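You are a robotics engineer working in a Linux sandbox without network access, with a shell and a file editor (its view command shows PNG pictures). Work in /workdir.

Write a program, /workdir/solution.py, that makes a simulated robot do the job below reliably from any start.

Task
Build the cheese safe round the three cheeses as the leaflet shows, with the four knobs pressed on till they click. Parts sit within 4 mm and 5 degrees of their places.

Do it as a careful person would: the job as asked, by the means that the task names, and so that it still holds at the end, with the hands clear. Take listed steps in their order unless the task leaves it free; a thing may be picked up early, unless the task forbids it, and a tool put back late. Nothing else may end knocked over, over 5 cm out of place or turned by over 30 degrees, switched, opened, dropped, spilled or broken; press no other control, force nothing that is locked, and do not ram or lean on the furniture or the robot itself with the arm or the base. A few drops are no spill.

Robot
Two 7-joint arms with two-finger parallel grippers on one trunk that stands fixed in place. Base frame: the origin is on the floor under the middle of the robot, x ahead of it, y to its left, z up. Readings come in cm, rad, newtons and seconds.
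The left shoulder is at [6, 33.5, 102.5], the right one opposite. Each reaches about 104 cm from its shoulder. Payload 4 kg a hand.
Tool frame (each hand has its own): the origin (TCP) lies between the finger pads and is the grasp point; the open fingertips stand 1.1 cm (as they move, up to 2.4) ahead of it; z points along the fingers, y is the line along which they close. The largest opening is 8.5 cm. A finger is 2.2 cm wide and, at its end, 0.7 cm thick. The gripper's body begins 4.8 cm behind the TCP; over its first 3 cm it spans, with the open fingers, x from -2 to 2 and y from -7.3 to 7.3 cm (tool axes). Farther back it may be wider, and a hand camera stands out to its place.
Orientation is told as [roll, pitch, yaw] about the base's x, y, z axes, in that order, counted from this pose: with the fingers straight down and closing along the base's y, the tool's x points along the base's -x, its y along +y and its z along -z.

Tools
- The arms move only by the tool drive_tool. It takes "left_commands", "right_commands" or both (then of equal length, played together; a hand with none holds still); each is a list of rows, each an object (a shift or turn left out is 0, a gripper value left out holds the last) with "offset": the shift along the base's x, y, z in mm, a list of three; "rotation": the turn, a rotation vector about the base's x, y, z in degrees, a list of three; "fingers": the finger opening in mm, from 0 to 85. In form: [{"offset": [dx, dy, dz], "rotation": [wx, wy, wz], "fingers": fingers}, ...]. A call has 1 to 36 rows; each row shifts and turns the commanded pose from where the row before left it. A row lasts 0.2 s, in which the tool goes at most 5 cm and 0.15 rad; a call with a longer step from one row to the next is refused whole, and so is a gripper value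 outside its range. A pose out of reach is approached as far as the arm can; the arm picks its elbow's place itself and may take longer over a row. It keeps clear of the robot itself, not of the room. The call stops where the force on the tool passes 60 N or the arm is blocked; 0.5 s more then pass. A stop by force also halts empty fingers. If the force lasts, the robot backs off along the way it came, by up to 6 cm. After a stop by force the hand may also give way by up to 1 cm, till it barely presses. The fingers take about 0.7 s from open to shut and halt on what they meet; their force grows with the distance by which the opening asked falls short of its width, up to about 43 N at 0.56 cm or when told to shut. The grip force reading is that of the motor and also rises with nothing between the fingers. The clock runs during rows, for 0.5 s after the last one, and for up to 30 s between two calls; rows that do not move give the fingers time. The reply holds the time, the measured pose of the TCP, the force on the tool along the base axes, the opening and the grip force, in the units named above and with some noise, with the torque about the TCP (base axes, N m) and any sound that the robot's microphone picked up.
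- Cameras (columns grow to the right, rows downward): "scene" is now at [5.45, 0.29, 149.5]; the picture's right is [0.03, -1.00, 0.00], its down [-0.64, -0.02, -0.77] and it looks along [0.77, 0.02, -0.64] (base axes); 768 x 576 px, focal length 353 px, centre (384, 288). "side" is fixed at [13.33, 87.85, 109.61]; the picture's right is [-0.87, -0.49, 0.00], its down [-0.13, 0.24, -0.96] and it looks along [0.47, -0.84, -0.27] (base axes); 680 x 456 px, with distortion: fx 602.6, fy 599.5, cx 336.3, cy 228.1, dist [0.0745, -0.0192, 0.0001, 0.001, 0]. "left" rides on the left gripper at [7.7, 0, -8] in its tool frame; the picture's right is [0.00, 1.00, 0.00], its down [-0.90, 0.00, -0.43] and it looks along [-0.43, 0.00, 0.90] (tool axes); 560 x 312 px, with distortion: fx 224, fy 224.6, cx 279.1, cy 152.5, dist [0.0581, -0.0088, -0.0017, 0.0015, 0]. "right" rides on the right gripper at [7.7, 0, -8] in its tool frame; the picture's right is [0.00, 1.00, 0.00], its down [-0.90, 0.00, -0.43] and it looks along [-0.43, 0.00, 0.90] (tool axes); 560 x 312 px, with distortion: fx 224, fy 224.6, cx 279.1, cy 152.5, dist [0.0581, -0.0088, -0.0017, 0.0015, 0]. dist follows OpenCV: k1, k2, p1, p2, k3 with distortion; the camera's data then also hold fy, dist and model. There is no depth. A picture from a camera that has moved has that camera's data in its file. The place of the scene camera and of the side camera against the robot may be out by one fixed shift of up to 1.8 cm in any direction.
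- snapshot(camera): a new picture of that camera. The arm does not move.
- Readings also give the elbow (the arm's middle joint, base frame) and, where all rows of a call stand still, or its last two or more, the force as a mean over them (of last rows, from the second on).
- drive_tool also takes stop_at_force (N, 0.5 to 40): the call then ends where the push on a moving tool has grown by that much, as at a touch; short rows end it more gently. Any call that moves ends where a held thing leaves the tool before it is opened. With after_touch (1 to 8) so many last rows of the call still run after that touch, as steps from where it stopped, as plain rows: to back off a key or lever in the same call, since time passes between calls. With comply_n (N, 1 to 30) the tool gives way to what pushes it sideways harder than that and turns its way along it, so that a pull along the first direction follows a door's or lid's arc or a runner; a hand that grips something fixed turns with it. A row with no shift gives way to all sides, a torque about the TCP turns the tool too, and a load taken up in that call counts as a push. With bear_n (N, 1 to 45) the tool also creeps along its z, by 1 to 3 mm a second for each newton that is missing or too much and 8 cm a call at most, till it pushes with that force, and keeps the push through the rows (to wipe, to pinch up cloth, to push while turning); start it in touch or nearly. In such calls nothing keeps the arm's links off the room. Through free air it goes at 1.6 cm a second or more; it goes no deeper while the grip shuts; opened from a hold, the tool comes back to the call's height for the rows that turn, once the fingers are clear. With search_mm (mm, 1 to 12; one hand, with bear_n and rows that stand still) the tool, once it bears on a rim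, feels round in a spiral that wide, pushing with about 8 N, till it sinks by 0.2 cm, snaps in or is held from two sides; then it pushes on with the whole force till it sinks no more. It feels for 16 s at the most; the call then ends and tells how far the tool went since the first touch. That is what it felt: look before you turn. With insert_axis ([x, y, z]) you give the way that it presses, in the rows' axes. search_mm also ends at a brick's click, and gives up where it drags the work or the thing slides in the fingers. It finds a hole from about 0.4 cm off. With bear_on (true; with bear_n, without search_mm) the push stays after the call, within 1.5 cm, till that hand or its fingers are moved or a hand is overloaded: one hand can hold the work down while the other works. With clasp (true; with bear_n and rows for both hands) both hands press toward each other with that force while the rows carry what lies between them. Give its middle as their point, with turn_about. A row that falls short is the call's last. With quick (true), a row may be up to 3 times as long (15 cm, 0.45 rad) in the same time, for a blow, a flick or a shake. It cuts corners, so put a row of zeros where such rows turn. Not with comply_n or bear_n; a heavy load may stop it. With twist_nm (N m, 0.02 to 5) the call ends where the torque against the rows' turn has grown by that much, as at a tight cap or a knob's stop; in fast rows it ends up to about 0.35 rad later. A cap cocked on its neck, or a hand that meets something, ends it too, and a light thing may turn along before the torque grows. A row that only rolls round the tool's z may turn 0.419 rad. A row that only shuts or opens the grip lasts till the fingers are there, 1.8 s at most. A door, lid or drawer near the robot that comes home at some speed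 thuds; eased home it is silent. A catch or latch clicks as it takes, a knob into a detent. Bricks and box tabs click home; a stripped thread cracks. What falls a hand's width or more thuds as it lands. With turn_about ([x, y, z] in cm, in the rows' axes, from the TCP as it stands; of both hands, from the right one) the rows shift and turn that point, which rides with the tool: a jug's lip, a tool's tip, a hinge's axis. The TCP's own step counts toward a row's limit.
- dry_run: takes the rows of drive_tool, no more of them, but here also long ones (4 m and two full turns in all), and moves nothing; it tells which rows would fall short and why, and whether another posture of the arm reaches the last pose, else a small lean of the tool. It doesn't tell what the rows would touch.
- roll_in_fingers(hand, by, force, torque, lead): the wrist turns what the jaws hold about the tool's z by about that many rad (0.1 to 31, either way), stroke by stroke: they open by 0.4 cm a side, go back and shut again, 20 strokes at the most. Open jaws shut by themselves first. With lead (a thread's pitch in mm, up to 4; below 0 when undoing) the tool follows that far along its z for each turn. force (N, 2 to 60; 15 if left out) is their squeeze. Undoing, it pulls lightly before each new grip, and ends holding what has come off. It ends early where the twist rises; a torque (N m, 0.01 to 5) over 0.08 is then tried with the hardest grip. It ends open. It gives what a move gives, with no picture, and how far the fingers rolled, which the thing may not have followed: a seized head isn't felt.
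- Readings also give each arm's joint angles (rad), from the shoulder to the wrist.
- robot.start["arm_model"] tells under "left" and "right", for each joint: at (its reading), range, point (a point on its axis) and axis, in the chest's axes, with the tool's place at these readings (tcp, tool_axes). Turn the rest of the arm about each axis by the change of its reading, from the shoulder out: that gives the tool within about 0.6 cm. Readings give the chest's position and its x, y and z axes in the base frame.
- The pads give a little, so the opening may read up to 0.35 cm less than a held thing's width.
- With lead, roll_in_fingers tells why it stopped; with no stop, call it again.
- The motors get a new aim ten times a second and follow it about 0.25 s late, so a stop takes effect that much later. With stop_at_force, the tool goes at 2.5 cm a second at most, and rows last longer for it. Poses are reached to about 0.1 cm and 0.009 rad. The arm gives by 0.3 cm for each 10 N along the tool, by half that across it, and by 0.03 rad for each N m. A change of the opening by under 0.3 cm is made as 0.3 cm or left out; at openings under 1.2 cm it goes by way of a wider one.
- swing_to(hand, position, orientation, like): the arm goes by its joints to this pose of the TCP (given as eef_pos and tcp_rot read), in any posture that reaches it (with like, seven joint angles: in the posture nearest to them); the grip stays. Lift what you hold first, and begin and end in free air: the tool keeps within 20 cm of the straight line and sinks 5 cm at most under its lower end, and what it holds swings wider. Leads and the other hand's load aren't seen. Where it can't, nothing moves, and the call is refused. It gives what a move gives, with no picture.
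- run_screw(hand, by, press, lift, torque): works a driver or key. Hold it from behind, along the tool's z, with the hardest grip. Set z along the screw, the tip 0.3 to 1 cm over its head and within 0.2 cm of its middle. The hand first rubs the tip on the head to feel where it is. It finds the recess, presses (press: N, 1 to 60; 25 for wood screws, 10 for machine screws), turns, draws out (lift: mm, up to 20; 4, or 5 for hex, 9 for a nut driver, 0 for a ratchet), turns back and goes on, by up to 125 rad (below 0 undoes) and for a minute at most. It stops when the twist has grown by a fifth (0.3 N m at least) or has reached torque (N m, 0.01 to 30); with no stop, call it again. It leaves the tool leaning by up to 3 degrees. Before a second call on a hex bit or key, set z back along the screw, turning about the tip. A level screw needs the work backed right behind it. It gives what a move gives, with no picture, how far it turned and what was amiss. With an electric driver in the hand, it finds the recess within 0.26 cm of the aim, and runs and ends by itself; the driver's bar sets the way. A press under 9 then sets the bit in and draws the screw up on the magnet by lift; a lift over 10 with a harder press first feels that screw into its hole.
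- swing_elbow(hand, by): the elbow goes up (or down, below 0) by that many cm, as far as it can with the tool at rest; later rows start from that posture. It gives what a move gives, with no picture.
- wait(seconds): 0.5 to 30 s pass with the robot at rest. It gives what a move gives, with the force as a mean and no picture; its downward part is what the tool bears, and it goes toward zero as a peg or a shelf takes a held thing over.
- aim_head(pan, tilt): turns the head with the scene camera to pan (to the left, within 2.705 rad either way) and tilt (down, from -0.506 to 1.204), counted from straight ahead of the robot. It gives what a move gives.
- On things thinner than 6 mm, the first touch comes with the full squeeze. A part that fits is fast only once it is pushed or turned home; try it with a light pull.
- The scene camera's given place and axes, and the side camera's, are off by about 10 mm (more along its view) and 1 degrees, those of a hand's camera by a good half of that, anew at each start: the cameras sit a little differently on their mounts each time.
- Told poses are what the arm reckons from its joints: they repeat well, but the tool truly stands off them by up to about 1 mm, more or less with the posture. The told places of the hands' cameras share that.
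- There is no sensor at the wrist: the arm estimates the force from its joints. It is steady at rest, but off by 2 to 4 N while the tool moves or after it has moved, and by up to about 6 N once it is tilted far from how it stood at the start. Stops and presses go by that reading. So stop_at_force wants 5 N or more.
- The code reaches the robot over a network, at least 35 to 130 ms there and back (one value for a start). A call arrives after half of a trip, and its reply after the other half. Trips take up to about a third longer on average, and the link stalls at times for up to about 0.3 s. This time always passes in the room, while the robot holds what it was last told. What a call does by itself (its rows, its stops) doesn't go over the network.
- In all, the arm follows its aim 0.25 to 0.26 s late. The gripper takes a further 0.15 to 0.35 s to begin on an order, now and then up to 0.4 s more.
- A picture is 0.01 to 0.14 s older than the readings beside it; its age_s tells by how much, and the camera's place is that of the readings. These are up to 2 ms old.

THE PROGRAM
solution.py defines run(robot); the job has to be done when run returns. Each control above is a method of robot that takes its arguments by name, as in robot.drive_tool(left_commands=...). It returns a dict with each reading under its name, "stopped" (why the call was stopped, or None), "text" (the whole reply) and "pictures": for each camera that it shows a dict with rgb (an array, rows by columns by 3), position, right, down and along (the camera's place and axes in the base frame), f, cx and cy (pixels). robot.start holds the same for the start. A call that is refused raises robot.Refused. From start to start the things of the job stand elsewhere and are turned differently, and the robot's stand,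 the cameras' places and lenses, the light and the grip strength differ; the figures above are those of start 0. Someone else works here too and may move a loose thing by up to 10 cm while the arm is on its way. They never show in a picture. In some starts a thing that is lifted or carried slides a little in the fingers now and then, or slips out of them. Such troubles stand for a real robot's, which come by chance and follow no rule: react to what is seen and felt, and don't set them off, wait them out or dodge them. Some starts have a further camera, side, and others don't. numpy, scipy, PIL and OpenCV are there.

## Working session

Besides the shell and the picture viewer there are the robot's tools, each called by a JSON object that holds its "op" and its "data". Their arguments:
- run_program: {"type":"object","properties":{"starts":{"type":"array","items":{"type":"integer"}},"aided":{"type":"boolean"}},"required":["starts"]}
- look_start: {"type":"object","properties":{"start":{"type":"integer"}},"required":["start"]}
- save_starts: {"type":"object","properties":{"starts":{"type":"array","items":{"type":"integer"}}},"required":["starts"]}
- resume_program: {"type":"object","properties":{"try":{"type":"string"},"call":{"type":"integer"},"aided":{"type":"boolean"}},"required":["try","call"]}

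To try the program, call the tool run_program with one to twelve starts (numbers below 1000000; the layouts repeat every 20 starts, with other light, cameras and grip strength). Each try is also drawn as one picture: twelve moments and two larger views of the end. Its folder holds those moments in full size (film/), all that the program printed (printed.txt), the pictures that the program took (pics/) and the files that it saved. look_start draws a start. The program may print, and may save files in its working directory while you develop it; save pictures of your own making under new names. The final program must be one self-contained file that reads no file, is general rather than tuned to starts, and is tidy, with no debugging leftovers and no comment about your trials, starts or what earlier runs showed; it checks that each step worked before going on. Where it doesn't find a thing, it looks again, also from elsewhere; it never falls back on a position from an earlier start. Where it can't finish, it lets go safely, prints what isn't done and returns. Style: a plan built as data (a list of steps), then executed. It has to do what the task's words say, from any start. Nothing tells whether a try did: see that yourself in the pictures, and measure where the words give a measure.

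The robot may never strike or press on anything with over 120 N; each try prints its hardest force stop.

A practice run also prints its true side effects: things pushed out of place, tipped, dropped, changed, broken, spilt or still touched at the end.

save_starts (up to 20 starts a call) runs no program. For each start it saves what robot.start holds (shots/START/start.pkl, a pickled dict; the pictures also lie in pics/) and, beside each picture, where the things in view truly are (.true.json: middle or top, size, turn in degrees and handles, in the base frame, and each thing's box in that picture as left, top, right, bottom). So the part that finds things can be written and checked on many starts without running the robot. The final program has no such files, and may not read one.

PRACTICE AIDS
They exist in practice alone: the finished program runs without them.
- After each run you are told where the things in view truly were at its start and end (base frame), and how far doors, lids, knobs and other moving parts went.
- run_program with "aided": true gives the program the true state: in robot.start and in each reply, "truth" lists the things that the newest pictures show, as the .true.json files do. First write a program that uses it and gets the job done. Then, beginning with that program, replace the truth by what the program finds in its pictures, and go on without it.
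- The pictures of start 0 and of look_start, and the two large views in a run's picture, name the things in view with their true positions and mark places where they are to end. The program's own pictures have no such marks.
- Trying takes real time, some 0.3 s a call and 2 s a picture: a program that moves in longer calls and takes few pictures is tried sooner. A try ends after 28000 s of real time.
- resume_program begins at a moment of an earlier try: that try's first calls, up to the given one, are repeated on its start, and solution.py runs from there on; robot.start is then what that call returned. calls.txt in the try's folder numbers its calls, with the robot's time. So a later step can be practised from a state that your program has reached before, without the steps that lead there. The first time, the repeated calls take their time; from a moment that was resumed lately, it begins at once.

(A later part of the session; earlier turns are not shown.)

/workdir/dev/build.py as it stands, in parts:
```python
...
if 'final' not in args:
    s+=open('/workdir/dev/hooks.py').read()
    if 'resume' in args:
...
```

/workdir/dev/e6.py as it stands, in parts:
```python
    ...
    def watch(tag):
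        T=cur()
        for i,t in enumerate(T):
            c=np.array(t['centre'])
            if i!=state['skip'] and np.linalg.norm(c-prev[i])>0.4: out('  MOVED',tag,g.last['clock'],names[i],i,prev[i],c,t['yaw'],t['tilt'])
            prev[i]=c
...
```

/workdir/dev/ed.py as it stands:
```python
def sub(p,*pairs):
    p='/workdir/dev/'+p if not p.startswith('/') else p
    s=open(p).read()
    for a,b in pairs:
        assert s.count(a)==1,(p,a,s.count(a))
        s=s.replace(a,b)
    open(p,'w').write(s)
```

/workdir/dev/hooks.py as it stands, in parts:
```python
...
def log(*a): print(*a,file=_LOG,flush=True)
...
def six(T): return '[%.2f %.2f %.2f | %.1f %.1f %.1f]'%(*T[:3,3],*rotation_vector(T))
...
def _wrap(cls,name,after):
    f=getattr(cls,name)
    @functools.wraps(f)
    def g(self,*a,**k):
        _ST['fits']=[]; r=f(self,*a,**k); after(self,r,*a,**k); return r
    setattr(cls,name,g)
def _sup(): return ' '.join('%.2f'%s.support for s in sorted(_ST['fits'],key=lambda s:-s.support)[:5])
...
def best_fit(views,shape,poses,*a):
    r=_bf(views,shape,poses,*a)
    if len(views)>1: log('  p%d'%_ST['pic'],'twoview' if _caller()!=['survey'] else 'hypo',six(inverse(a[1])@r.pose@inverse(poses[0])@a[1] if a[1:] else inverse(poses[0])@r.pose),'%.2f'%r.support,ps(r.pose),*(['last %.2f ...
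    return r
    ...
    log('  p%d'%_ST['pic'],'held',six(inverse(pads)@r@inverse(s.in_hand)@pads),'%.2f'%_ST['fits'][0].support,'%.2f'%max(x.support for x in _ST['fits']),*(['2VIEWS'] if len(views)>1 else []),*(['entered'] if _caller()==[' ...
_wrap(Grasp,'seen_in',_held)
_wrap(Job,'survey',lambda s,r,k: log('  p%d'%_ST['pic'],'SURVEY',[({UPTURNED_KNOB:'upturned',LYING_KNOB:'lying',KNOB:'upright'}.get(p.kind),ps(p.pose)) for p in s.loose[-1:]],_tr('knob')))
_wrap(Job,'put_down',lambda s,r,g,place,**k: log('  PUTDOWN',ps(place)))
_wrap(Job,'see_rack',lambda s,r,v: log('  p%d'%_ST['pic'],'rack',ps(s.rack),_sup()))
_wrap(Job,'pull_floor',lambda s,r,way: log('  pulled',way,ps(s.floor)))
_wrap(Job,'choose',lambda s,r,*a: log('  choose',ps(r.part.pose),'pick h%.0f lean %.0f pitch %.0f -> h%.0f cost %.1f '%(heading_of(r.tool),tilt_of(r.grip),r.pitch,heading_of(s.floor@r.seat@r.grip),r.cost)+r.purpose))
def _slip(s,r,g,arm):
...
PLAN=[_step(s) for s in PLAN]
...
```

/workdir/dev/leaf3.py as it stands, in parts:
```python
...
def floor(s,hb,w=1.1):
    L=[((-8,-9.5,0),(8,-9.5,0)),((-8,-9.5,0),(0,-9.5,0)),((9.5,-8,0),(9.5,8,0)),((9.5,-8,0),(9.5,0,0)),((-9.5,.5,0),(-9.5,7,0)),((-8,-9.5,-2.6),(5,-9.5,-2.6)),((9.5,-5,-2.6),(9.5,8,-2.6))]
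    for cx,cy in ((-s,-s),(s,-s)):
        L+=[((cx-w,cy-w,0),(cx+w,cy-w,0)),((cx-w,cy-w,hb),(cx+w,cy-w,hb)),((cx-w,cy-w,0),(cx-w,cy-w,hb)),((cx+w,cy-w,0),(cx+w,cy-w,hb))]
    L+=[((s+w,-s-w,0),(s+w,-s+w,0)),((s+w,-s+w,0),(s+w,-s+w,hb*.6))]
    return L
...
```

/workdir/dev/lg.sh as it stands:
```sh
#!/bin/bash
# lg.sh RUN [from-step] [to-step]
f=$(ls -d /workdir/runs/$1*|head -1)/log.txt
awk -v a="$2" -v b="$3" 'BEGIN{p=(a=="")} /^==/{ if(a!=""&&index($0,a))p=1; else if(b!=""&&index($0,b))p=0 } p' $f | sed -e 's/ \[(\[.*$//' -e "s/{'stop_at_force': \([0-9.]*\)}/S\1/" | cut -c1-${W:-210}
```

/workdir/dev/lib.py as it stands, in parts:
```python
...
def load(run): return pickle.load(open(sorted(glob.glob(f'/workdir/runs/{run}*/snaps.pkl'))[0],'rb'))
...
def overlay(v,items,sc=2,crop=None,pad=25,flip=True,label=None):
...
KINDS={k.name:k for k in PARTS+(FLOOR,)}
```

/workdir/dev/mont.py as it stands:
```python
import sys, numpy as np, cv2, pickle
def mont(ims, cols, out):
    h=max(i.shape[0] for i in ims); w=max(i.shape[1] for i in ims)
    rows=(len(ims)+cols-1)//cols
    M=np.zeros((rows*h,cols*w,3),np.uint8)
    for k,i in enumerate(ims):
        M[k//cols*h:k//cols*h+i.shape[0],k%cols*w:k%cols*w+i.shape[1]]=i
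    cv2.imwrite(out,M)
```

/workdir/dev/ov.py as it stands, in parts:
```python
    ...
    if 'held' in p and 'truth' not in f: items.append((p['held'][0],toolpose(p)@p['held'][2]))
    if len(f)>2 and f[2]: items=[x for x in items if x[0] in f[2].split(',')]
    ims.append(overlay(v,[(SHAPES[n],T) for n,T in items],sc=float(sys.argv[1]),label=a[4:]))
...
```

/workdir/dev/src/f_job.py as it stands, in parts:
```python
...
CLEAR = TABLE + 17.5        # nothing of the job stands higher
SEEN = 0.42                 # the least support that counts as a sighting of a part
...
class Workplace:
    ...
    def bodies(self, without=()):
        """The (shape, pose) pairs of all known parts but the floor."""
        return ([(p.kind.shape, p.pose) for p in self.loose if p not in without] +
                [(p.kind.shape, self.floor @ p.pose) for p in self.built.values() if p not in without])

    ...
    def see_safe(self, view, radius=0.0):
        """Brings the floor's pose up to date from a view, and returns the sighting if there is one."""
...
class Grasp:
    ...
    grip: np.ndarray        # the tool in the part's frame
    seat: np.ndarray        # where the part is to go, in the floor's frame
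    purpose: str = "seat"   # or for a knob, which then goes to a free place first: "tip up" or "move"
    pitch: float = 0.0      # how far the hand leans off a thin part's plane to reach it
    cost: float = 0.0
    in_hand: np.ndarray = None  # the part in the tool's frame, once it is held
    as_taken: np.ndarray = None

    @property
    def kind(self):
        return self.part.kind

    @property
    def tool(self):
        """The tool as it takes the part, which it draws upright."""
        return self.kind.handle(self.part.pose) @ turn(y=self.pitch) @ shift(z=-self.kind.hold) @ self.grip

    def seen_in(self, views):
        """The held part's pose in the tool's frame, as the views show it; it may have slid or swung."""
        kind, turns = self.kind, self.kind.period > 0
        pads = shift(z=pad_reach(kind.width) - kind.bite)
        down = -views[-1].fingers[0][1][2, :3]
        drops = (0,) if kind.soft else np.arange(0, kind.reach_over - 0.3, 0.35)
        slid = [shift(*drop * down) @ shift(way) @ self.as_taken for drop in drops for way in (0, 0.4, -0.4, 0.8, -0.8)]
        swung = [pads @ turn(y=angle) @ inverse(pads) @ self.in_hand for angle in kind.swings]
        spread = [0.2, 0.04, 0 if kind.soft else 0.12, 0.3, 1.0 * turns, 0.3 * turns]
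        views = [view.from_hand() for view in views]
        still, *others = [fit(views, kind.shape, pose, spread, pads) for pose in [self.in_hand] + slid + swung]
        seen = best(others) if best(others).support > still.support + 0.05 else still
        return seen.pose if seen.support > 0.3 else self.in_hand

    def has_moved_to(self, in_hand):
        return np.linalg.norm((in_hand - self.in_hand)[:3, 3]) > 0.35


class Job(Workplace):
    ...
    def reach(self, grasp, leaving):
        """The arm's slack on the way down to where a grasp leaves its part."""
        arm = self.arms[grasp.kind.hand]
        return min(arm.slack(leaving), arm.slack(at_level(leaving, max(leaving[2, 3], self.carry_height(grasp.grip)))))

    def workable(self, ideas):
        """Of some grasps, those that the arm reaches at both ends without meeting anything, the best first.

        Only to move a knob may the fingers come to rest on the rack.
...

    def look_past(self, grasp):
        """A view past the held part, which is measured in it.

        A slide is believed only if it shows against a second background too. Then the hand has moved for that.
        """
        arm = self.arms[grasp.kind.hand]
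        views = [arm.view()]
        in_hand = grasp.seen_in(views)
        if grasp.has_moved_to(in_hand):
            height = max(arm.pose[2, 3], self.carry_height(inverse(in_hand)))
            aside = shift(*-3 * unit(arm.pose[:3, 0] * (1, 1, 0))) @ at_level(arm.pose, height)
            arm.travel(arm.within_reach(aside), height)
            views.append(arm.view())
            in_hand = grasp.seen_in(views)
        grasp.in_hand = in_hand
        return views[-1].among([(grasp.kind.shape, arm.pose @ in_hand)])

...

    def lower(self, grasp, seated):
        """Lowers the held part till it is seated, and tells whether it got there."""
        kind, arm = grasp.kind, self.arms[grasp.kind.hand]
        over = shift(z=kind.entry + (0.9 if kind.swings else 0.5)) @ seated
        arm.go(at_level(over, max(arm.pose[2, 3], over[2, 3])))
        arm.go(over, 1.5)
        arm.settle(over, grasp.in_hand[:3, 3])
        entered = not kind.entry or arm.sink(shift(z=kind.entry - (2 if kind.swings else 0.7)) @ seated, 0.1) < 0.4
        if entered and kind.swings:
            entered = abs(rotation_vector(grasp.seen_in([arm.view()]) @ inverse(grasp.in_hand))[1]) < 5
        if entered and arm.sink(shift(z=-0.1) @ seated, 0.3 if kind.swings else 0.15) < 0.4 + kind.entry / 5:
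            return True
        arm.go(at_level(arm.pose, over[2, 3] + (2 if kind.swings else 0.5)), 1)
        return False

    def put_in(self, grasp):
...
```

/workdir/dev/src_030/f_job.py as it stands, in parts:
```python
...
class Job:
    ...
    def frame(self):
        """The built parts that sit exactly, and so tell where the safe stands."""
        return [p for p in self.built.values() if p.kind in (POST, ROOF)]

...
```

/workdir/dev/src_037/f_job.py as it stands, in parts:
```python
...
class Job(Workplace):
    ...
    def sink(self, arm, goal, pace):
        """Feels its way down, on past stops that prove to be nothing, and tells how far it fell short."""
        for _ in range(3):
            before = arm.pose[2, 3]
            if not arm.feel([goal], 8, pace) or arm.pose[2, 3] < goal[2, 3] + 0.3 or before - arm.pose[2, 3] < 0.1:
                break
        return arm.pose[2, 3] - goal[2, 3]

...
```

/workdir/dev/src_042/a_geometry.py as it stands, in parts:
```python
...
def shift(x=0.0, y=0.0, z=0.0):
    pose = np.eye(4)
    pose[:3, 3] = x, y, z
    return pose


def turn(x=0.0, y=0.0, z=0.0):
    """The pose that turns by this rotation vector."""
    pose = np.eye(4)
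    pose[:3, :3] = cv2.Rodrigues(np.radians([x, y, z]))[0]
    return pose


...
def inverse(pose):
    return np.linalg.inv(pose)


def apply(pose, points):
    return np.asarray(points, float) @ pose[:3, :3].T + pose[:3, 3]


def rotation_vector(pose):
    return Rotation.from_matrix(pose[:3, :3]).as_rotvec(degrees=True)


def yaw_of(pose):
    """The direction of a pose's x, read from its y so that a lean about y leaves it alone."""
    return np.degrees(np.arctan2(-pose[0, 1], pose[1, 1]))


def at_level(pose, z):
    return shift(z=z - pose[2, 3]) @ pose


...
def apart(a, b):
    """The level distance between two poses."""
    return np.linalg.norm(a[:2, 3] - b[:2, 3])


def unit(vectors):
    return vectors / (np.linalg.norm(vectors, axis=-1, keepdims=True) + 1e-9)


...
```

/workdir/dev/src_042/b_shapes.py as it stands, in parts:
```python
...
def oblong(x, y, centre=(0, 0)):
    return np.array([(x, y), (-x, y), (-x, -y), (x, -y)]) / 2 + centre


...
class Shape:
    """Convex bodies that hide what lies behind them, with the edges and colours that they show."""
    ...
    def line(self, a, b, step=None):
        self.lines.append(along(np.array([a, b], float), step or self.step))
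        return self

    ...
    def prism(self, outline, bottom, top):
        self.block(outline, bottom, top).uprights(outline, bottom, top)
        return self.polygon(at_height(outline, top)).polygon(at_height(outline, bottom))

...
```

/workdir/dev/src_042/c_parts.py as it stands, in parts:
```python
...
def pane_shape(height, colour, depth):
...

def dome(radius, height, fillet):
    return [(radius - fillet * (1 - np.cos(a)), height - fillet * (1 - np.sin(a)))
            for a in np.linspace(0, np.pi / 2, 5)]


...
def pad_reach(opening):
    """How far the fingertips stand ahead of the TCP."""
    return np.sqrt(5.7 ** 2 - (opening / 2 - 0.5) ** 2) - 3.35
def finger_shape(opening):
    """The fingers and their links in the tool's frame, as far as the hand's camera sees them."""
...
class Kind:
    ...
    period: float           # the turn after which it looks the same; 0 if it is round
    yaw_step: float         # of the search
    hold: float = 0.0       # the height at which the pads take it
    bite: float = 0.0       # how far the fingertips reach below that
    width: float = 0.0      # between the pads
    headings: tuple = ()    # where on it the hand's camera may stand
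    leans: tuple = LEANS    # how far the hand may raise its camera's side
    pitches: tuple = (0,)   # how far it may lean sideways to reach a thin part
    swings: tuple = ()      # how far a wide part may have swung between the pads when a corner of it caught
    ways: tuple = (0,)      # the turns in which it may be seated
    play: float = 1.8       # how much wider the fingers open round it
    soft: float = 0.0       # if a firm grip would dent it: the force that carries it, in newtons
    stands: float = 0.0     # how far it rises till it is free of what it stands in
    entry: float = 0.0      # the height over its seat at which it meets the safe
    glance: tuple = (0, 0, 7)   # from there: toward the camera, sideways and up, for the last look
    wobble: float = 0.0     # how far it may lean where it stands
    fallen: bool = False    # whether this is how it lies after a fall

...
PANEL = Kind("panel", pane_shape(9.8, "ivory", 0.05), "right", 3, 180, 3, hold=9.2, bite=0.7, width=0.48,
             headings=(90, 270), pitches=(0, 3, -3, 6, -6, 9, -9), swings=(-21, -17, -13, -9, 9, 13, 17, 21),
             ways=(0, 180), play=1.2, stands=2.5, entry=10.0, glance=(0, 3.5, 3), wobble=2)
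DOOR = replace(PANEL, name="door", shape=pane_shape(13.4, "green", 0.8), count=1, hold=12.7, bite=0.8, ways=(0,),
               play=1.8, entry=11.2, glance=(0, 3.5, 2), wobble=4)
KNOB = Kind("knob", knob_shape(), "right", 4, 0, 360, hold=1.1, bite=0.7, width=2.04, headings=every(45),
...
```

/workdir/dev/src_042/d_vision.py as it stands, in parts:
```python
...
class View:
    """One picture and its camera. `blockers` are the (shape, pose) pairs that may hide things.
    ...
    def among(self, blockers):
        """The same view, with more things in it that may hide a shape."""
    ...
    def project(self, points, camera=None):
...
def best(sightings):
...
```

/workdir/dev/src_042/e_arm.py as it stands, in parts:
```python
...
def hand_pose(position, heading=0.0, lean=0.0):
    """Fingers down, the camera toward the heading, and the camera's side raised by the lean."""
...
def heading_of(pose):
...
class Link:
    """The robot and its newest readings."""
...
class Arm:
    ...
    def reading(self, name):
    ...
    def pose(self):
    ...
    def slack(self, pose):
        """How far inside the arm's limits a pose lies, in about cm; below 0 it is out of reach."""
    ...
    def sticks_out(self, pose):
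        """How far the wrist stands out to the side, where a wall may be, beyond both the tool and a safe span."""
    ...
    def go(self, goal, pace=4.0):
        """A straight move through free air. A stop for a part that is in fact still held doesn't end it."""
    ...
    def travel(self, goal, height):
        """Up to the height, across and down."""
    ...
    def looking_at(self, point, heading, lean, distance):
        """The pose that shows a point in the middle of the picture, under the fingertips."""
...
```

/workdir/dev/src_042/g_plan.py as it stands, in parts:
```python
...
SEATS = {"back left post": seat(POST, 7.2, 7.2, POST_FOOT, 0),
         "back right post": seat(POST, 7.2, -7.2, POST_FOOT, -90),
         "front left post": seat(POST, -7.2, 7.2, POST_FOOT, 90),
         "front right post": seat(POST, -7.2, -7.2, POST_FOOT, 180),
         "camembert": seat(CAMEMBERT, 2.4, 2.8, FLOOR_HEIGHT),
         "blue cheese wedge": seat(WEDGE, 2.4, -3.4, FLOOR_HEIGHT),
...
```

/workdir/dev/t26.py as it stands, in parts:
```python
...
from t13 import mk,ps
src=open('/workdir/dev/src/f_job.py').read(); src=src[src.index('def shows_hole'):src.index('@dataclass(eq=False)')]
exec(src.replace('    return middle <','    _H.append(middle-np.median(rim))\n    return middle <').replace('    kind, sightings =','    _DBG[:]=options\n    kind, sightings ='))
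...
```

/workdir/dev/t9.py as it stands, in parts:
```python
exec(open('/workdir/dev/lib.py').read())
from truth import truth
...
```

View /workdir/view/a.png

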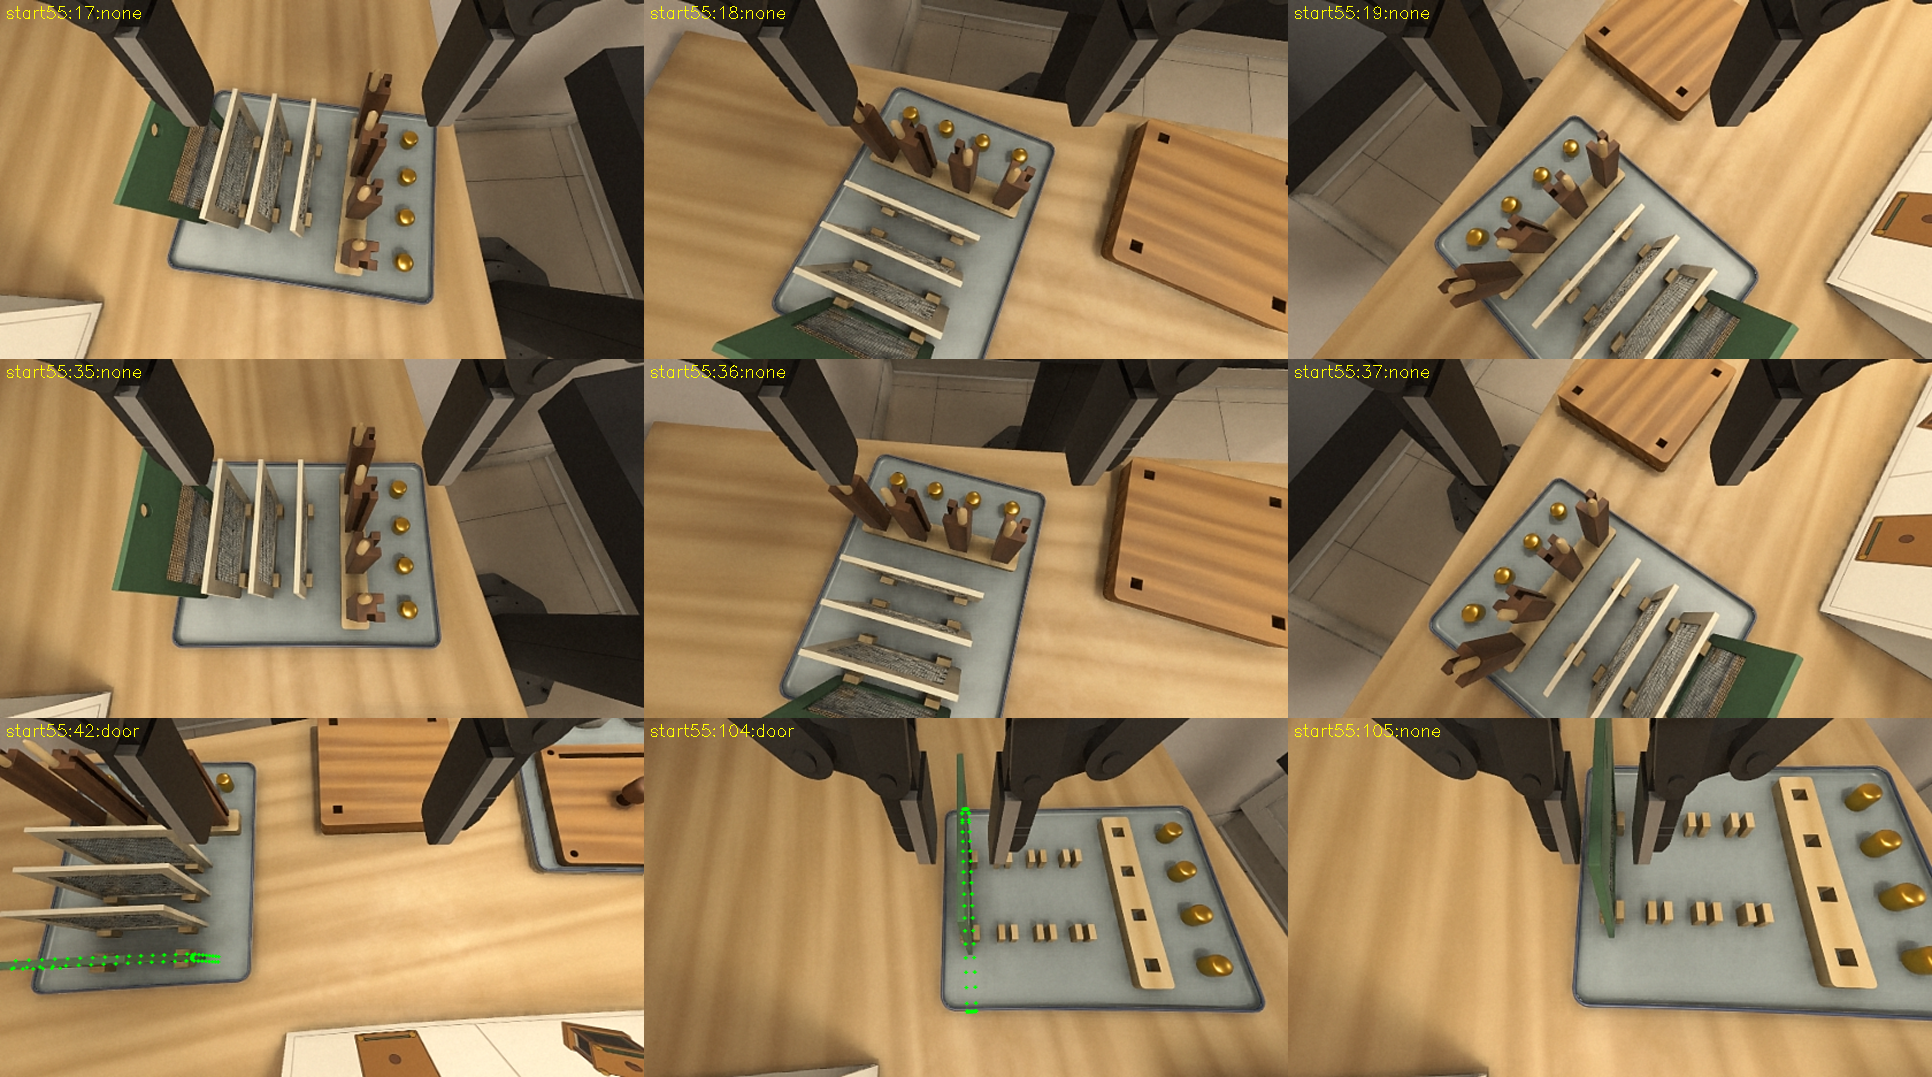

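```bash
cd /workdir
cat > dev/t36.py <<'E'
import sys,glob; sys.path.insert(0,'/workdir/dev')
from lib import *
F={}
for f in sorted(glob.glob('/workdir/runs/0[234]*/states.pkl')):
    st=[x for x in pickle.load(open(f,'rb')) if 'left panel' in x['what']]
    if st: F[int(f.split('start')[1].split('/')[0])%20]=st[0]
class R: pass
for n,st in sorted(F.items()):
    r=R(); r.start={'arm_model':st['model'],'chest position':np.array([0,0,102.5])}
    arm=Arm(Link(r),'left'); out=[]
    for name in ('left panel','back panel','right panel','door'):
        kind,seat=SEATS[name]; seat=st['floor']@seat; mid=apply(seat,(0,0,kind.entry+3)); opts=[]
        for h in range(45,150,5):
            p=hand_pose(mid,h,-25)@shift(*-(np.array([7.7,0,-8])+40*unit(np.array([-0.33,0,1]))))
            if arm.slack(p)>0.5: opts.append((abs(np.cos(np.radians(h-yaw_of(seat)))),h,p))
        c,h,p=max(opts,key=lambda o:o[0]); out.append('%d..%d best %d %.2f so %.0f'%(opts[0][1],opts[-1][1],h,c,arm.sticks_out(p)))
    print(n,st['floor'][:2,3].round(),round(yaw_of(st['floor'])),' | '.join(out),(p[:3,3]-mid).round())
E
python3 dev/t36.py
```

```text
0 [55.  6.] -14 80..140 best 80 1.00 so -11 | 85..135 best 135 0.85 so -28 | 70..125 best 75 1.00 so -25 | 70..135 best 135 0.85 so -24 [-12.  12.  25.]
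1 [53.  1.] 26 70..135 best 115 1.00 so -18 | 80..135 best 80 0.59 so -19 | 75..125 best 115 1.00 so -31 | 65..125 best 65 0.78 so -28 [ 7. 15. 25.]
2 [52.  5.] 2 75..140 best 90 1.00 so -11 | 80..135 best 135 0.69 so -27 | 70..125 best 90 1.00 so -25 | 65..130 best 130 0.62 so -25 [-11.  13.  25.]
3 [52. -7.] 5 70..130 best 95 1.00 so -23 | 85..125 best 125 0.51 so -35 | 75..115 best 95 1.00 so -37 | 60..115 best 60 0.57 so -35 [ 9. 15. 25.]
4 [60. -7.] 2 80..130 best 90 1.00 so -23 | 95..125 best 125 0.55 so -35 | 85..120 best 90 1.00 so -37 | 70..120 best 120 0.47 so -34 [-9. 15. 25.]
5 [48. -1.] -4 65..135 best 85 1.00 so -17 | 75..125 best 125 0.63 so -30 | 65..120 best 85 1.00 so -32 | 55..120 best 120 0.56 so -28 [-9. 15. 25.]
6 [53. -8.] 8 70..125 best 100 1.00 so -25 | 85..125 best 125 0.45 so -36 | 75..115 best 100 1.00 so -39 | 60..115 best 60 0.62 so -36 [ 9. 15. 25.]
7 [59. -5.] -15 85..130 best 85 0.99 so -21 | 95..125 best 125 0.76 so -35 | 80..120 best 80 1.00 so -36 | 70..125 best 125 0.76 so -32 [-10.  14.  25.]
8 [54.  5.] 6 75..140 best 95 1.00 so -12 | 85..135 best 135 0.63 so -27 | 75..125 best 95 1.00 so -26 | 65..130 best 130 0.56 so -26 [-11.  13.  25.]
9 [54. -5.] -1 75..130 best 90 1.00 so -21 | 85..125 best 125 0.59 so -34 | 75..115 best 90 1.00 so -36 | 65..120 best 120 0.52 so -32 [-9. 15. 25.]
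10 [54.  6.] 2 75..140 best 90 1.00 so -10 | 85..135 best 135 0.69 so -26 | 70..125 best 90 1.00 so -25 | 65..130 best 130 0.62 so -25 [-11.  13.  25.]
11 [53.  5.] 8 75..140 best 100 1.00 so -11 | 85..135 best 135 0.60 so -26 | 75..125 best 100 1.00 so -26 | 65..130 best 65 0.55 so -22 [ 7. 15. 25.]
12 [54.  5.] -7 80..140 best 85 1.00 so -11 | 85..135 best 135 0.79 so -28 | 70..125 best 85 1.00 so -25 | 65..130 best 130 0.73 so -24 [-11.  13.  25.]
13 [56. -6.] 21 70..130 best 110 1.00 so -24 | 90..130 best 90 0.35 so -26 | 85..120 best 110 1.00 so -37 | 65..120 best 65 0.72 so -34 [ 7. 15. 25.]
14 [54. -6.] 11 70..130 best 100 1.00 so -23 | 85..125 best 125 0.41 so -33 | 80..120 best 100 1.00 so -37 | 65..120 best 65 0.58 so -33 [ 7. 15. 25.]
15 [53.  5.] -12 75..140 best 80 1.00 so -12 | 80..135 best 135 0.83 so -29 | 70..125 best 80 1.00 so -26 | 65..130 best 130 0.78 so -24 [-11.  13.  25.]
16 [55.  1.] -3 75..135 best 85 1.00 so -15 | 85..130 best 130 0.68 so -30 | 75..125 best 85 1.00 so -30 | 65..125 best 125 0.61 so -27 [-10.  14.  25.]
17 [49. -9.] -22 70..125 best 70 1.00 so -28 | 80..120 best 120 0.79 so -39 | 65..110 best 70 1.00 so -41 | 55..115 best 115 0.73 so -33 [-7. 15. 25.]
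18 [58. -3.] -2 80..135 best 90 1.00 so -19 | 95..130 best 130 0.67 so -33 | 80..120 best 90 1.00 so -33 | 70..125 best 125 0.60 so -31 [-10.  14.  25.]
19 [59. -4.] 2 80..130 best 90 1.00 so -20 | 95..130 best 130 0.62 so -35 | 85..120 best 90 1.00 so -35 | 70..125 best 125 0.55 so -33 [-10.  14.  25.]
```

```bash
cd /workdir && for L in -35 -45; do sed -e "s/h,-25)/h,$L)/; s/range(45,150,5)/range(45,170,5)/" dev/t36.py > /tmp/t36.py; python3 /tmp/t36.py; done
```

```text
0 [55.  6.] -14 80..145 best 80 1.00 so -2 | 85..140 best 140 0.90 so -24 | 70..130 best 75 1.00 so -17 | 70..140 best 140 0.90 so -21 [-16.  14.  22.]
1 [53.  1.] 26 70..140 best 115 1.00 so -10 | 80..140 best 80 0.59 so -11 | 75..130 best 115 1.00 so -23 | 65..130 best 65 0.78 so -20 [ 9. 19. 22.]
2 [52.  5.] 2 75..145 best 90 1.00 so -2 | 80..140 best 140 0.75 so -23 | 70..130 best 90 1.00 so -17 | 65..135 best 135 0.69 so -21 [-15.  15.  22.]
3 [52. -7.] 5 70..130 best 95 1.00 so -14 | 80..130 best 130 0.58 so -30 | 70..120 best 95 1.00 so -29 | 60..120 best 60 0.57 so -27 [11. 18. 22.]
4 [60. -7.] 2 80..135 best 90 1.00 so -14 | 90..130 best 130 0.62 so -30 | 80..120 best 90 1.00 so -29 | 70..125 best 125 0.55 so -29 [-12.  17.  22.]
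5 [48. -1.] -4 70..140 best 85 1.00 so -8 | 75..130 best 130 0.69 so -25 | 60..120 best 85 1.00 so -23 | 60..125 best 125 0.63 so -22 [-12.  17.  22.]
6 [53. -8.] 8 70..130 best 100 1.00 so -16 | 80..130 best 130 0.53 so -31 | 70..120 best 100 1.00 so -30 | 60..120 best 60 0.62 so -29 [11. 18. 22.]
7 [59. -5.] -15 80..135 best 80 1.00 so -13 | 85..130 best 130 0.81 so -30 | 75..125 best 75 1.00 so -28 | 70..130 best 130 0.81 so -27 [-14.  16.  22.]
8 [54.  5.] 6 75..145 best 95 1.00 so -3 | 80..140 best 140 0.70 so -23 | 70..130 best 95 1.00 so -17 | 65..135 best 135 0.63 so -22 [-15.  15.  22.]
9 [54. -5.] -1 70..135 best 90 1.00 so -12 | 80..130 best 130 0.66 so -29 | 70..120 best 90 1.00 so -27 | 65..125 best 125 0.59 so -26 [-12.  17.  22.]
10 [54.  6.] 2 80..145 best 90 1.00 so -2 | 80..140 best 140 0.75 so -22 | 70..130 best 90 1.00 so -16 | 65..135 best 135 0.69 so -20 [-15.  15.  22.]
11 [53.  5.] 8 75..145 best 100 1.00 so -3 | 80..140 best 140 0.67 so -22 | 70..130 best 100 1.00 so -17 | 65..135 best 135 0.60 so -22 [-15.  15.  22.]
12 [54.  5.] -7 80..145 best 85 1.00 so -2 | 80..140 best 140 0.84 so -24 | 70..130 best 85 1.00 so -17 | 70..135 best 135 0.79 so -20 [-15.  15.  22.]
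13 [56. -6.] 21 70..135 best 110 1.00 so -16 | 85..130 best 85 0.44 so -18 | 80..125 best 110 1.00 so -29 | 65..125 best 65 0.72 so -26 [ 9. 19. 22.]
14 [54. -6.] 11 70..135 best 100 1.00 so -14 | 80..130 best 130 0.49 so -28 | 75..120 best 100 1.00 so -28 | 65..125 best 65 0.58 so -25 [ 9. 19. 22.]
15 [53.  5.] -12 80..145 best 80 1.00 so -3 | 80..135 best 135 0.83 so -22 | 70..130 best 80 1.00 so -17 | 65..135 best 135 0.83 so -19 [-15.  15.  22.]
16 [55.  1.] -3 75..140 best 85 1.00 so -6 | 85..135 best 135 0.74 so -25 | 70..125 best 85 1.00 so -21 | 65..130 best 130 0.68 so -22 [-14.  16.  22.]
17 [49. -9.] -22 70..130 best 70 1.00 so -19 | 75..120 best 120 0.79 so -32 | 60..115 best 70 1.00 so -33 | 55..120 best 120 0.79 so -26 [-11.  18.  22.]
18 [58. -3.] -2 80..140 best 90 1.00 so -10 | 85..135 best 135 0.73 so -29 | 75..125 best 90 1.00 so -24 | 70..130 best 130 0.67 so -26 [-14.  16.  22.]
19 [59. -4.] 2 80..135 best 90 1.00 so -12 | 90..130 best 130 0.62 so -28 | 80..125 best 90 1.00 so -26 | 70..125 best 125 0.55 so -26 [-12.  17.  22.]
0 [55.  6.] -14 85..150 best 85 0.99 so 6 | 80..140 best 140 0.90 so -19 | 70..135 best 75 1.00 so -9 | 75..145 best 145 0.93 so -19 [-20.  14.  18.]
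1 [53.  1.] 26 75..145 best 115 1.00 so -3 | 80..140 best 80 0.59 so -3 | 70..130 best 115 1.00 so -16 | 65..130 best 65 0.78 so -13 [10. 22. 18.]
2 [52.  5.] 2 80..150 best 90 1.00 so 5 | 80..145 best 145 0.80 so -21 | 70..135 best 90 1.00 so -9 | 70..140 best 140 0.75 so -19 [-19.  16.  18.]
3 [52. -7.] 5 70..135 best 95 1.00 so -7 | 75..130 best 130 0.58 so -24 | 70..125 best 95 1.00 so -21 | 60..125 best 60 0.57 so -20 [12. 21. 18.]
4 [60. -7.] 2 80..140 best 90 1.00 so -7 | 85..135 best 135 0.68 so -27 | 75..125 best 90 1.00 so -21 | 70..130 best 130 0.62 so -25 [-16.  19.  18.]
5 [48. -1.] -4 70..140 best 85 1.00 so -1 | 75..135 best 135 0.76 so -22 | 65..125 best 85 1.00 so -15 | 60..130 best 130 0.69 so -18 [-16.  19.  18.]
6 [53. -8.] 8 70..135 best 100 1.00 so -8 | 75..130 best 130 0.53 so -25 | 70..120 best 100 1.00 so -23 | 60..125 best 60 0.62 so -22 [12. 21. 18.]
7 [59. -5.] -15 80..140 best 80 1.00 so -6 | 85..135 best 135 0.86 so -27 | 75..125 best 75 1.00 so -20 | 70..135 best 135 0.86 so -24 [-17.  17.  18.]
8 [54.  5.] 6 80..150 best 95 1.00 so 5 | 80..145 best 145 0.76 so -21 | 70..135 best 95 1.00 so -10 | 70..140 best 140 0.70 so -20 [-19.  16.  18.]
9 [54. -5.] -1 75..140 best 90 1.00 so -5 | 80..135 best 135 0.72 so -26 | 70..125 best 90 1.00 so -19 | 65..130 best 130 0.66 so -23 [-16.  19.  18.]
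10 [54.  6.] 2 80..150 best 90 1.00 so 6 | 80..145 best 145 0.80 so -21 | 70..135 best 90 1.00 so -8 | 70..140 best 140 0.75 so -18 [-19.  16.  18.]
11 [53.  5.] 8 80..150 best 100 1.00 so 5 | 80..145 best 145 0.73 so -21 | 70..135 best 100 1.00 so -10 | 70..140 best 140 0.67 so -19 [-19.  16.  18.]
12 [54.  5.] -7 80..150 best 85 1.00 so 5 | 80..140 best 140 0.84 so -19 | 70..135 best 85 1.00 so -9 | 70..140 best 140 0.84 so -17 [-19.  16.  18.]
13 [56. -6.] 21 70..135 best 110 1.00 so -9 | 80..135 best 80 0.51 so -11 | 75..125 best 110 1.00 so -22 | 65..125 best 65 0.72 so -19 [10. 22. 18.]
14 [54. -6.] 11 70..135 best 100 1.00 so -7 | 80..135 best 135 0.57 so -25 | 70..125 best 100 1.00 so -21 | 65..125 best 65 0.58 so -19 [10. 22. 18.]
15 [53.  5.] -12 80..150 best 80 1.00 so 4 | 80..140 best 140 0.88 so -20 | 70..135 best 80 1.00 so -10 | 70..140 best 140 0.88 so -17 [-19.  16.  18.]
16 [55.  1.] -3 80..145 best 85 1.00 so 1 | 80..140 best 140 0.79 so -23 | 70..130 best 85 1.00 so -13 | 70..135 best 135 0.74 so -19 [-17.  17.  18.]
17 [49. -9.] -22 70..135 best 70 1.00 so -12 | 70..125 best 125 0.84 so -27 | 60..120 best 70 1.00 so -26 | 60..125 best 125 0.84 so -22 [-14.  20.  18.]
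18 [58. -3.] -2 80..140 best 90 1.00 so -2 | 85..135 best 135 0.73 so -23 | 75..130 best 90 1.00 so -17 | 70..135 best 135 0.73 so -23 [-17.  17.  18.]
19 [59. -4.] 2 80..140 best 90 1.00 so -4 | 85..135 best 135 0.69 so -25 | 75..125 best 90 1.00 so -19 | 70..130 best 130 0.62 so -22 [-16.  19.  18.]
```

```bash
cd /workdir && cat dev/ed.py && python3 - <<'E'
import sys; sys.path.insert(0,'dev')
from ed import sub
sub('src/c_parts.py',
('''def dome(radius''','''def face_shape(height):
    """A pane as it shows from the side, when nothing hides its lower part."""
    return Shape(0.6).prism(oblong(0.48, 13.24), 0, height)


def dome(radius'''),
('''    swings: tuple = ()      # how far a wide part may have swung between the pads when a corner of it caught
''','''    face: Shape = None      # of a pane, which the camera of the hand that holds it sees edge on only
'''),
('''swings=(-21, -17, -13, -9, 9, 13, 17, 21),''','''face=face_shape(9.8),'''),
('''shape=pane_shape(13.4, "green", 0.8), count=1, hold=12.7, bite=0.8, ways=(0,),
               play=1.8,''','''shape=pane_shape(13.4, "green", 0.8), face=face_shape(13.4), count=1, hold=12.7,
               bite=0.8, ways=(0,), play=1.8,'''))
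sub('src/f_job.py',
('''    def seen_in(self, views):
        """The held part's pose in the tool's frame, as the views show it; it may have slid or swung."""
        kind, turns = self.kind, self.kind.period > 0
        pads = shift(z=pad_reach(kind.width) - kind.bite)
''','''    @property
    def pads(self):
        """The middle of the pads' hold, in the tool's frame."""
        return shift(z=pad_reach(self.kind.width) - self.kind.bite)

    def seen_in(self, views):
        """The held part's pose in the tool's frame, as the hand's own views show it; it may have slid."""
        kind, turns = self.kind, self.kind.period > 0
'''),
('''        swung = [pads @ turn(y=angle) @ inverse(pads) @ self.in_hand for angle in kind.swings]
''',''),
('''spread, pads) for pose in [self.in_hand] + slid + swung]''','''spread, self.pads) for pose in [self.in_hand] + slid]'''),
('''    def has_moved_to(self''','''    def seen_from_side(self, view, tool):
        """The same for a pane, from a view of its face. It may also have swung when a corner of it caught.

        What is within the error of the other arm's camera does not count as a change.
        """
        pads, pane = tool @ self.pads, tool @ self.in_hand
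        starts = [pads @ turn(y=angle) @ inverse(pads) @ shift(z=-drop) @ pane
                  for angle in range(-40, 41, 5) for drop in (0, 0.7)]
        seen = best_fit([view], self.kind.face, starts, [0.8, 0.05, 0.6, 0, 3, 0], pads)
        if seen.support < SEEN:
            return self.in_hand
        change = inverse(pads) @ seen.pose @ inverse(pane) @ pads
        along_it, down, swing = change[0, 3], change[2, 3], rotation_vector(change)[1]
        change = shift(along_it * (abs(along_it) > 0.4), 0, down * (abs(down) > 0.3)) @ turn(y=swing * (abs(swing) > 1))
        return self.pads @ change @ inverse(self.pads) @ self.in_hand

    def has_moved_to(self'''),
('''    def look_past(self, grasp):
''','''    def watch(self, grasp):
        """Measures a held pane near its seat with the other hand's camera."""
        arm, other, seat = self.arms["right"], self.arms["left"], self.floor @ grasp.seat
        middle = apply(seat, (0, 0, grasp.kind.entry + 3))
        stands = [other.looking_at(middle, heading, -35, 40) for heading in range(60, 145, 5)]

        def merit(stand):
            facing = abs(np.cos(np.radians(heading_of(stand) - yaw_of(seat))))
            return other.slack(stand) > 0.5, min(facing, 0.85), -abs(heading_of(stand) - 110)

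        stand = max(stands, key=merit)
        if apart(other.pose, stand) > 2:
            other.travel(stand, CLEAR + 5)
        view = other.view().among(self.bodies() + [(finger_shape(arm.reading("width")), arm.pose)])
        grasp.in_hand = grasp.seen_from_side(view, arm.pose)

    def look_past(self, grasp):
'''),
('''        arm = self.arms[grasp.kind.hand]
        views = [arm.view()]
        in_hand = grasp.seen_in(views)
''','''        arm = self.arms[grasp.kind.hand]
        if grasp.kind.face:
            self.watch(grasp)
        views = [arm.view()]
        in_hand = grasp.in_hand if grasp.kind.face else grasp.seen_in(views)
'''),
('''    def lower(self, grasp, seated):''','''    def in_grooves(self, grasp):
        """Whether the held pane is seen upright and midway between its posts."""
        if not self.see_safe(self.look_past(grasp)):
            return False
        off = inverse(self.floor @ grasp.seat) @ self.arms[grasp.kind.hand].pose @ grasp.in_hand
        return np.linalg.norm(off[:2, 3]) < 0.5 and np.linalg.norm(rotation_vector(off)) < 3

    def lower(self, grasp, seated):'''),
('''        over = shift(z=kind.entry + (0.9 if kind.swings else 0.5)) @ seated
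''','''        room, first, pace, retreat = (0.9, 2.0, 0.3, 2.0) if kind.face else (0.5, 0.7, 0.15, 0.5)
        over = shift(z=kind.entry + room) @ seated
'''),
('''        entered = not kind.entry or arm.sink(shift(z=kind.entry - (2 if kind.swings else 0.7)) @ seated, 0.1) < 0.4
        if entered and kind.swings:
            entered = abs(rotation_vector(grasp.seen_in([arm.view()]) @ inverse(grasp.in_hand))[1]) < 5
        if entered and arm.sink(shift(z=-0.1) @ seated, 0.3 if kind.swings else 0.15) < 0.4 + kind.entry / 5:
            return True
        arm.go(at_level(arm.pose, over[2, 3] + (2 if kind.swings else 0.5)), 1)
        return False
''','''        stages = [(kind.entry - first, 0.1, 0.4)] * (kind.entry > 0) + [(-0.1, pace, 0.4 + kind.entry / 5)]
        for height, pace, allowed in stages:
            if arm.sink(shift(z=height) @ seated, pace) > allowed or kind.face and not self.in_grooves(grasp):
                arm.go(at_level(arm.pose, over[2, 3] + retreat), 1)
                return False
        return True
'''))
s=open('dev/hooks.py').read()
s=s.replace("_wrap(Grasp,'seen_in',_held)","""_wrap(Grasp,'seen_in',_held)
def _side(s,r,view,tool):
    _SN[-1]['side']=(s.kind.name,s.in_hand,r,tool,s.as_taken); b=best(_ST['fits']); pads=tool@s.pads
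    log('  p%d'%_ST['pic'],'side',six(inverse(pads)@b.pose@inverse(tool@s.in_hand)@pads),_sup(),'->',six(inverse(s.pads)@r@inverse(s.as_taken)@s.pads))
_wrap(Grasp,'seen_from_side',_side)
_wrap(Job,'in_grooves',lambda s,r,g: log('  p%d'%_ST['pic'],'grooves',r,six(inverse(s.floor@g.seat)@s.arms['right'].pose@g.in_hand)))""")
open('dev/hooks.py','w').write(s)
s=open('dev/ov.py').read()
s=s.replace("    if len(f)>2","    if 'side' in p and 'truth' not in f: items.append((p['side'][0]+'face',p['side'][3]@p['side'][2]))\n    if len(f)>2")
open('dev/ov.py','w').write(s)
open('dev/lib.py','a').write("SHAPES.update(panelface=PANEL.face,doorface=DOOR.face)\n")
E
cat > dev/x_door.py <<'E'
PLAN[:]=PLAN[:[s.what for s in PLAN].index('slide in the door')+1]
E
python3 dev/build.py resume 042_start42 "left panel" dev/x_door.py
```

```text
def sub(p,*pairs):
    p='/workdir/dev/'+p if not p.startswith('/') else p
    s=open(p).read()
    for a,b in pairs:
        assert s.count(a)==1,(p,a,s.count(a))
        s=s.replace(a,b)
    open(p,'w').write(s)
042_start42 call 409 slide in the left panel
1954 lines
```

{"op": "resume_program", "data": {"try": "042_start42", "call": 409, "aided": true}}

```text
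start 42: the program ran to its end; ended at 939 s after 264 calls; force stops 0; side effects: none; picture: runs/043_start42/film.png
truly, at the start (base frame, cm): cheese safe floor middle [62.1, 5.4, 75.3], turned -89.0 degrees; grooved post middle [55.3, -21.0, 81.4], turned -90.0 degrees; grooved post middle [55.3, -26.2, 81.4], turned 0.0 degrees; grooved post middle [55.2, -31.4, 81.4], turned -90.0 degrees; grooved post middle [55.2, -36.6, 81.4], turned 0.0 degrees; gauze panel middle [61.3, -28.8, 79.3], turned -90.0 degrees; gauze panel middle [65.3, -28.8, 79.3], turned -90.0 degrees; gauze panel middle [69.3, -28.9, 79.3], turned -90.0 degrees; sliding gauze door middle [73.6, -28.9, 81.1], turned -90.0 degrees; small camembert middle [48.8, 42.6, 75.7], turned 15.0 degrees; blue cheese wedge middle [50.8, 35.1, 76.0], turned 15.0 degrees; waxed gouda block middle [52.5, 28.4, 75.7], turned 15.0 degrees; cheese safe roof middle [65.8, 39.5, 76.5], turned -75.0 degrees; brass knob middle [49.1, -21.0, 75.4], turned -90.0 degrees; brass knob middle [49.0, -26.2, 75.4], turned -90.0 degrees; brass knob middle [49.0, -31.4, 75.4], turned -90.0 degrees
truly, at the end (base frame, cm): cheese safe floor middle [52.3, 5.2, 75.3], turned -89.0 degrees; grooved post middle [59.4, 12.6, 81.9], turned 2.0 degrees; grooved post middle [45.0, 12.2, 81.9], turned 92.0 degrees; grooved post middle [59.8, -1.8, 81.9], turned -89.0 degrees; grooved post middle [45.4, -2.2, 81.9], turned -179.0 degrees; gauze panel middle [52.3, 12.4, 81.5], turned -179.0 degrees; gauze panel middle [59.6, 5.4, 81.5], turned -89.0 degrees; gauze panel middle [52.6, -1.9, 81.5], turned -178.0 degrees; sliding gauze door middle [45.2, 5.0, 83.3], turned -88.0 degrees; small camembert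 middle [54.8, 8.1, 77.9], turned 16.0 degrees; blue cheese wedge middle [54.8, 1.8, 78.2], turned 1.0 degrees; waxed gouda block middle [49.0, 5.2, 77.9], turned 91.0 degrees; cheese safe roof middle [52.3, 5.2, 88.7], turned -89.0 degrees; brass knob middle [49.3, -21.0, 75.4], turned -90.0 degrees; brass knob middle [49.3, -26.2, 75.4], turned -90.0 degrees; brass knob middle [49.3, -31.4, 75.4], turned -90.0 degrees
The cheese safe is built.
```

```bash
cd /workdir && W=190 bash dev/lg.sh 043 | grep -v "^    #" | grep "==\|side\|grooves\|TROUB\|inspect"; python3 - <<'E'
import pickle
S=pickle.load(open('/workdir/runs/043_start42/snaps.pkl','rb')); print([k for k,p in enumerate(S) if 'side' in p])
E
```

```text
== slide in the left panel  (call 409, 245 s real)
  p2 side [-0.09 -0.00 0.28 | -0.0 0.3 -0.0] 0.81 0.81 0.81 0.81 0.81 -> [-0.00 0.00 -0.00 | -0.0 0.0 -0.0]
  p4 side [-0.11 0.02 0.35 | -0.0 0.7 0.0] 0.85 0.85 0.85 0.85 0.85 -> [-0.00 0.00 0.35 | -0.0 0.0 -0.0]
  p5 grooves True [-0.02 -0.02 7.63 | -0.1 -0.0 0.2]
  p6 side [-0.61 -0.01 -0.49 | -0.0 -0.2 0.0] 0.75 0.75 0.75 0.75 0.73 -> [-0.61 0.00 -0.13 | -0.0 0.0 -0.0]
  p7 grooves False [-0.15 -0.63 0.49 | -0.2 0.1 -0.4]
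  p8 side [0.55 0.02 0.41 | -0.0 -0.1 0.0] 0.84 0.84 0.84 0.84 0.84 -> [-0.06 0.00 0.28 | -0.0 0.0 -0.0]
  p10 side [-0.06 0.02 0.04 | -0.0 0.5 0.0] 0.80 0.80 0.80 0.80 0.79 -> [-0.06 0.00 0.28 | -0.0 0.0 -0.0]
  p11 grooves True [-0.04 -0.02 7.95 | 0.1 0.0 0.2]
  p12 side [-0.42 0.07 -0.11 | 0.0 -0.1 -0.0] 0.72 0.71 0.71 0.71 0.71 -> [-0.06 0.00 0.28 | -0.0 0.0 -0.0]
  p13 grooves True [-0.07 -0.01 0.15 | -0.0 0.1 -0.2]
  p14 inspect [-0.02 -0.00 0.02 | 0.0 0.0 -0.5] 0.99
== slide in the back panel  (call 483, 312 s real)
  p17 side [-0.18 0.04 0.10 | -0.0 -0.2 -0.0] 0.74 0.73 0.73 0.73 0.73 -> [0.00 -0.00 0.00 | 0.0 0.0 0.0]
  p19 side [-0.15 0.01 0.04 | -0.0 -0.1 0.0] 0.80 0.80 0.79 0.79 0.79 -> [0.00 -0.00 0.00 | 0.0 0.0 0.0]
  p20 grooves True [-0.02 0.02 8.00 | -0.0 0.1 -0.1]
  p21 side [-0.07 -0.00 0.25 | -0.0 0.4 0.0] 0.54 0.54 0.53 0.53 0.53 -> [0.00 -0.00 0.00 | 0.0 0.0 0.0]
  p22 grooves True [-0.04 0.05 0.09 | -0.0 0.1 -0.1]
  p23 inspect [0.03 0.35 0.03 | 0.0 0.0 -0.3] 0.98
== slide in the right panel  (call 531, 353 s real)
  p26 side [-0.08 -0.04 -0.18 | -0.0 -0.4 -0.0] 0.81 0.81 0.81 0.81 0.81 -> [-0.00 0.00 -0.00 | 0.0 -0.0 -0.0]
  p28 side [-0.10 -0.01 -0.15 | -0.0 0.2 -0.0] 0.81 0.81 0.81 0.80 0.80 -> [-0.00 0.00 -0.00 | 0.0 -0.0 -0.0]
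  p29 grooves True [0.03 0.04 7.91 | 0.1 -0.1 -0.2]
  p30 side [-0.48 0.01 -0.16 | 0.0 -1.0 0.0] 0.65 0.65 0.64 0.64 0.63 -> [-0.48 0.00 -0.00 | 0.0 -0.0 -0.0]
  p31 grooves True [-0.05 -0.43 0.03 | 0.1 -0.2 0.2]
  p32 inspect [-0.06 0.00 0.04 | 0.0 0.0 -0.1] 0.96
== put on the roof  (call 581, 393 s real)
  p37 inspect [-0.00 -0.00 0.01 | 0.0 0.0 -0.0] 0.92
== slide in the door  (call 621, 421 s real)
  p40 side [-0.11 0.05 0.40 | 0.0 0.1 0.0] 0.69 0.69 0.69 0.69 0.68 -> [-0.00 0.00 0.40 | 0.0 -0.0 -0.0]
  p42 side [0.20 -0.02 -0.09 | 0.0 -1.3 0.0] 0.57 0.57 0.57 0.57 0.57 -> [-0.01 0.00 0.40 | -0.0 -1.4 0.0]
  p43 grooves True [0.01 -0.35 9.15 | -1.2 -0.0 0.1]
  p44 side [-0.14 0.00 0.04 | -0.0 1.9 -0.0] 0.71 0.71 0.71 0.70 0.70 -> [0.00 0.00 0.40 | -0.0 0.6 0.0]
  p45 grooves True [0.07 0.12 0.01 | 0.6 0.0 0.1]
  p46 inspect [0.06 0.00 -0.08 | 0.0 0.0 0.0] 0.94
[2, 4, 6, 8, 10, 12, 17, 19, 21, 26, 28, 30, 40, 42, 44]
```

```bash
cd /workdir && cat > dev/t37.py <<'E'
"""t37.py RUN:idx ... crops of side views"""
import sys; sys.path.insert(0,'/workdir/dev')
from lib import *
ims=[]; C={}
for a in sys.argv[1:]:
    f=a.split(':'); S=C.setdefault(f[0],load(f[0])); p=S[int(f[1])]; v=View(p,p['mount']); n,ih,r,tool,_=p['side']
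    T=tool@r; c=v.project(apply(T,(0,0,6)))
    ims.append(overlay(v,[(KINDS[n].face,T)][:len(f)-2],sc=4,crop=(150,130,*c),label=a) if len(f)>2 else overlay(v,[(Shape().line((0,0,0),(0,0,.1)),T)],sc=4,crop=(150,130,*c),label=a))
mont(ims,3,'/workdir/view/a.png')
E
python3 dev/t37.py 043:2 043:4 043:6:o 043:17 043:21:o 043:26 043:40 043:42 043:44:o
```

```text
(no output)
```

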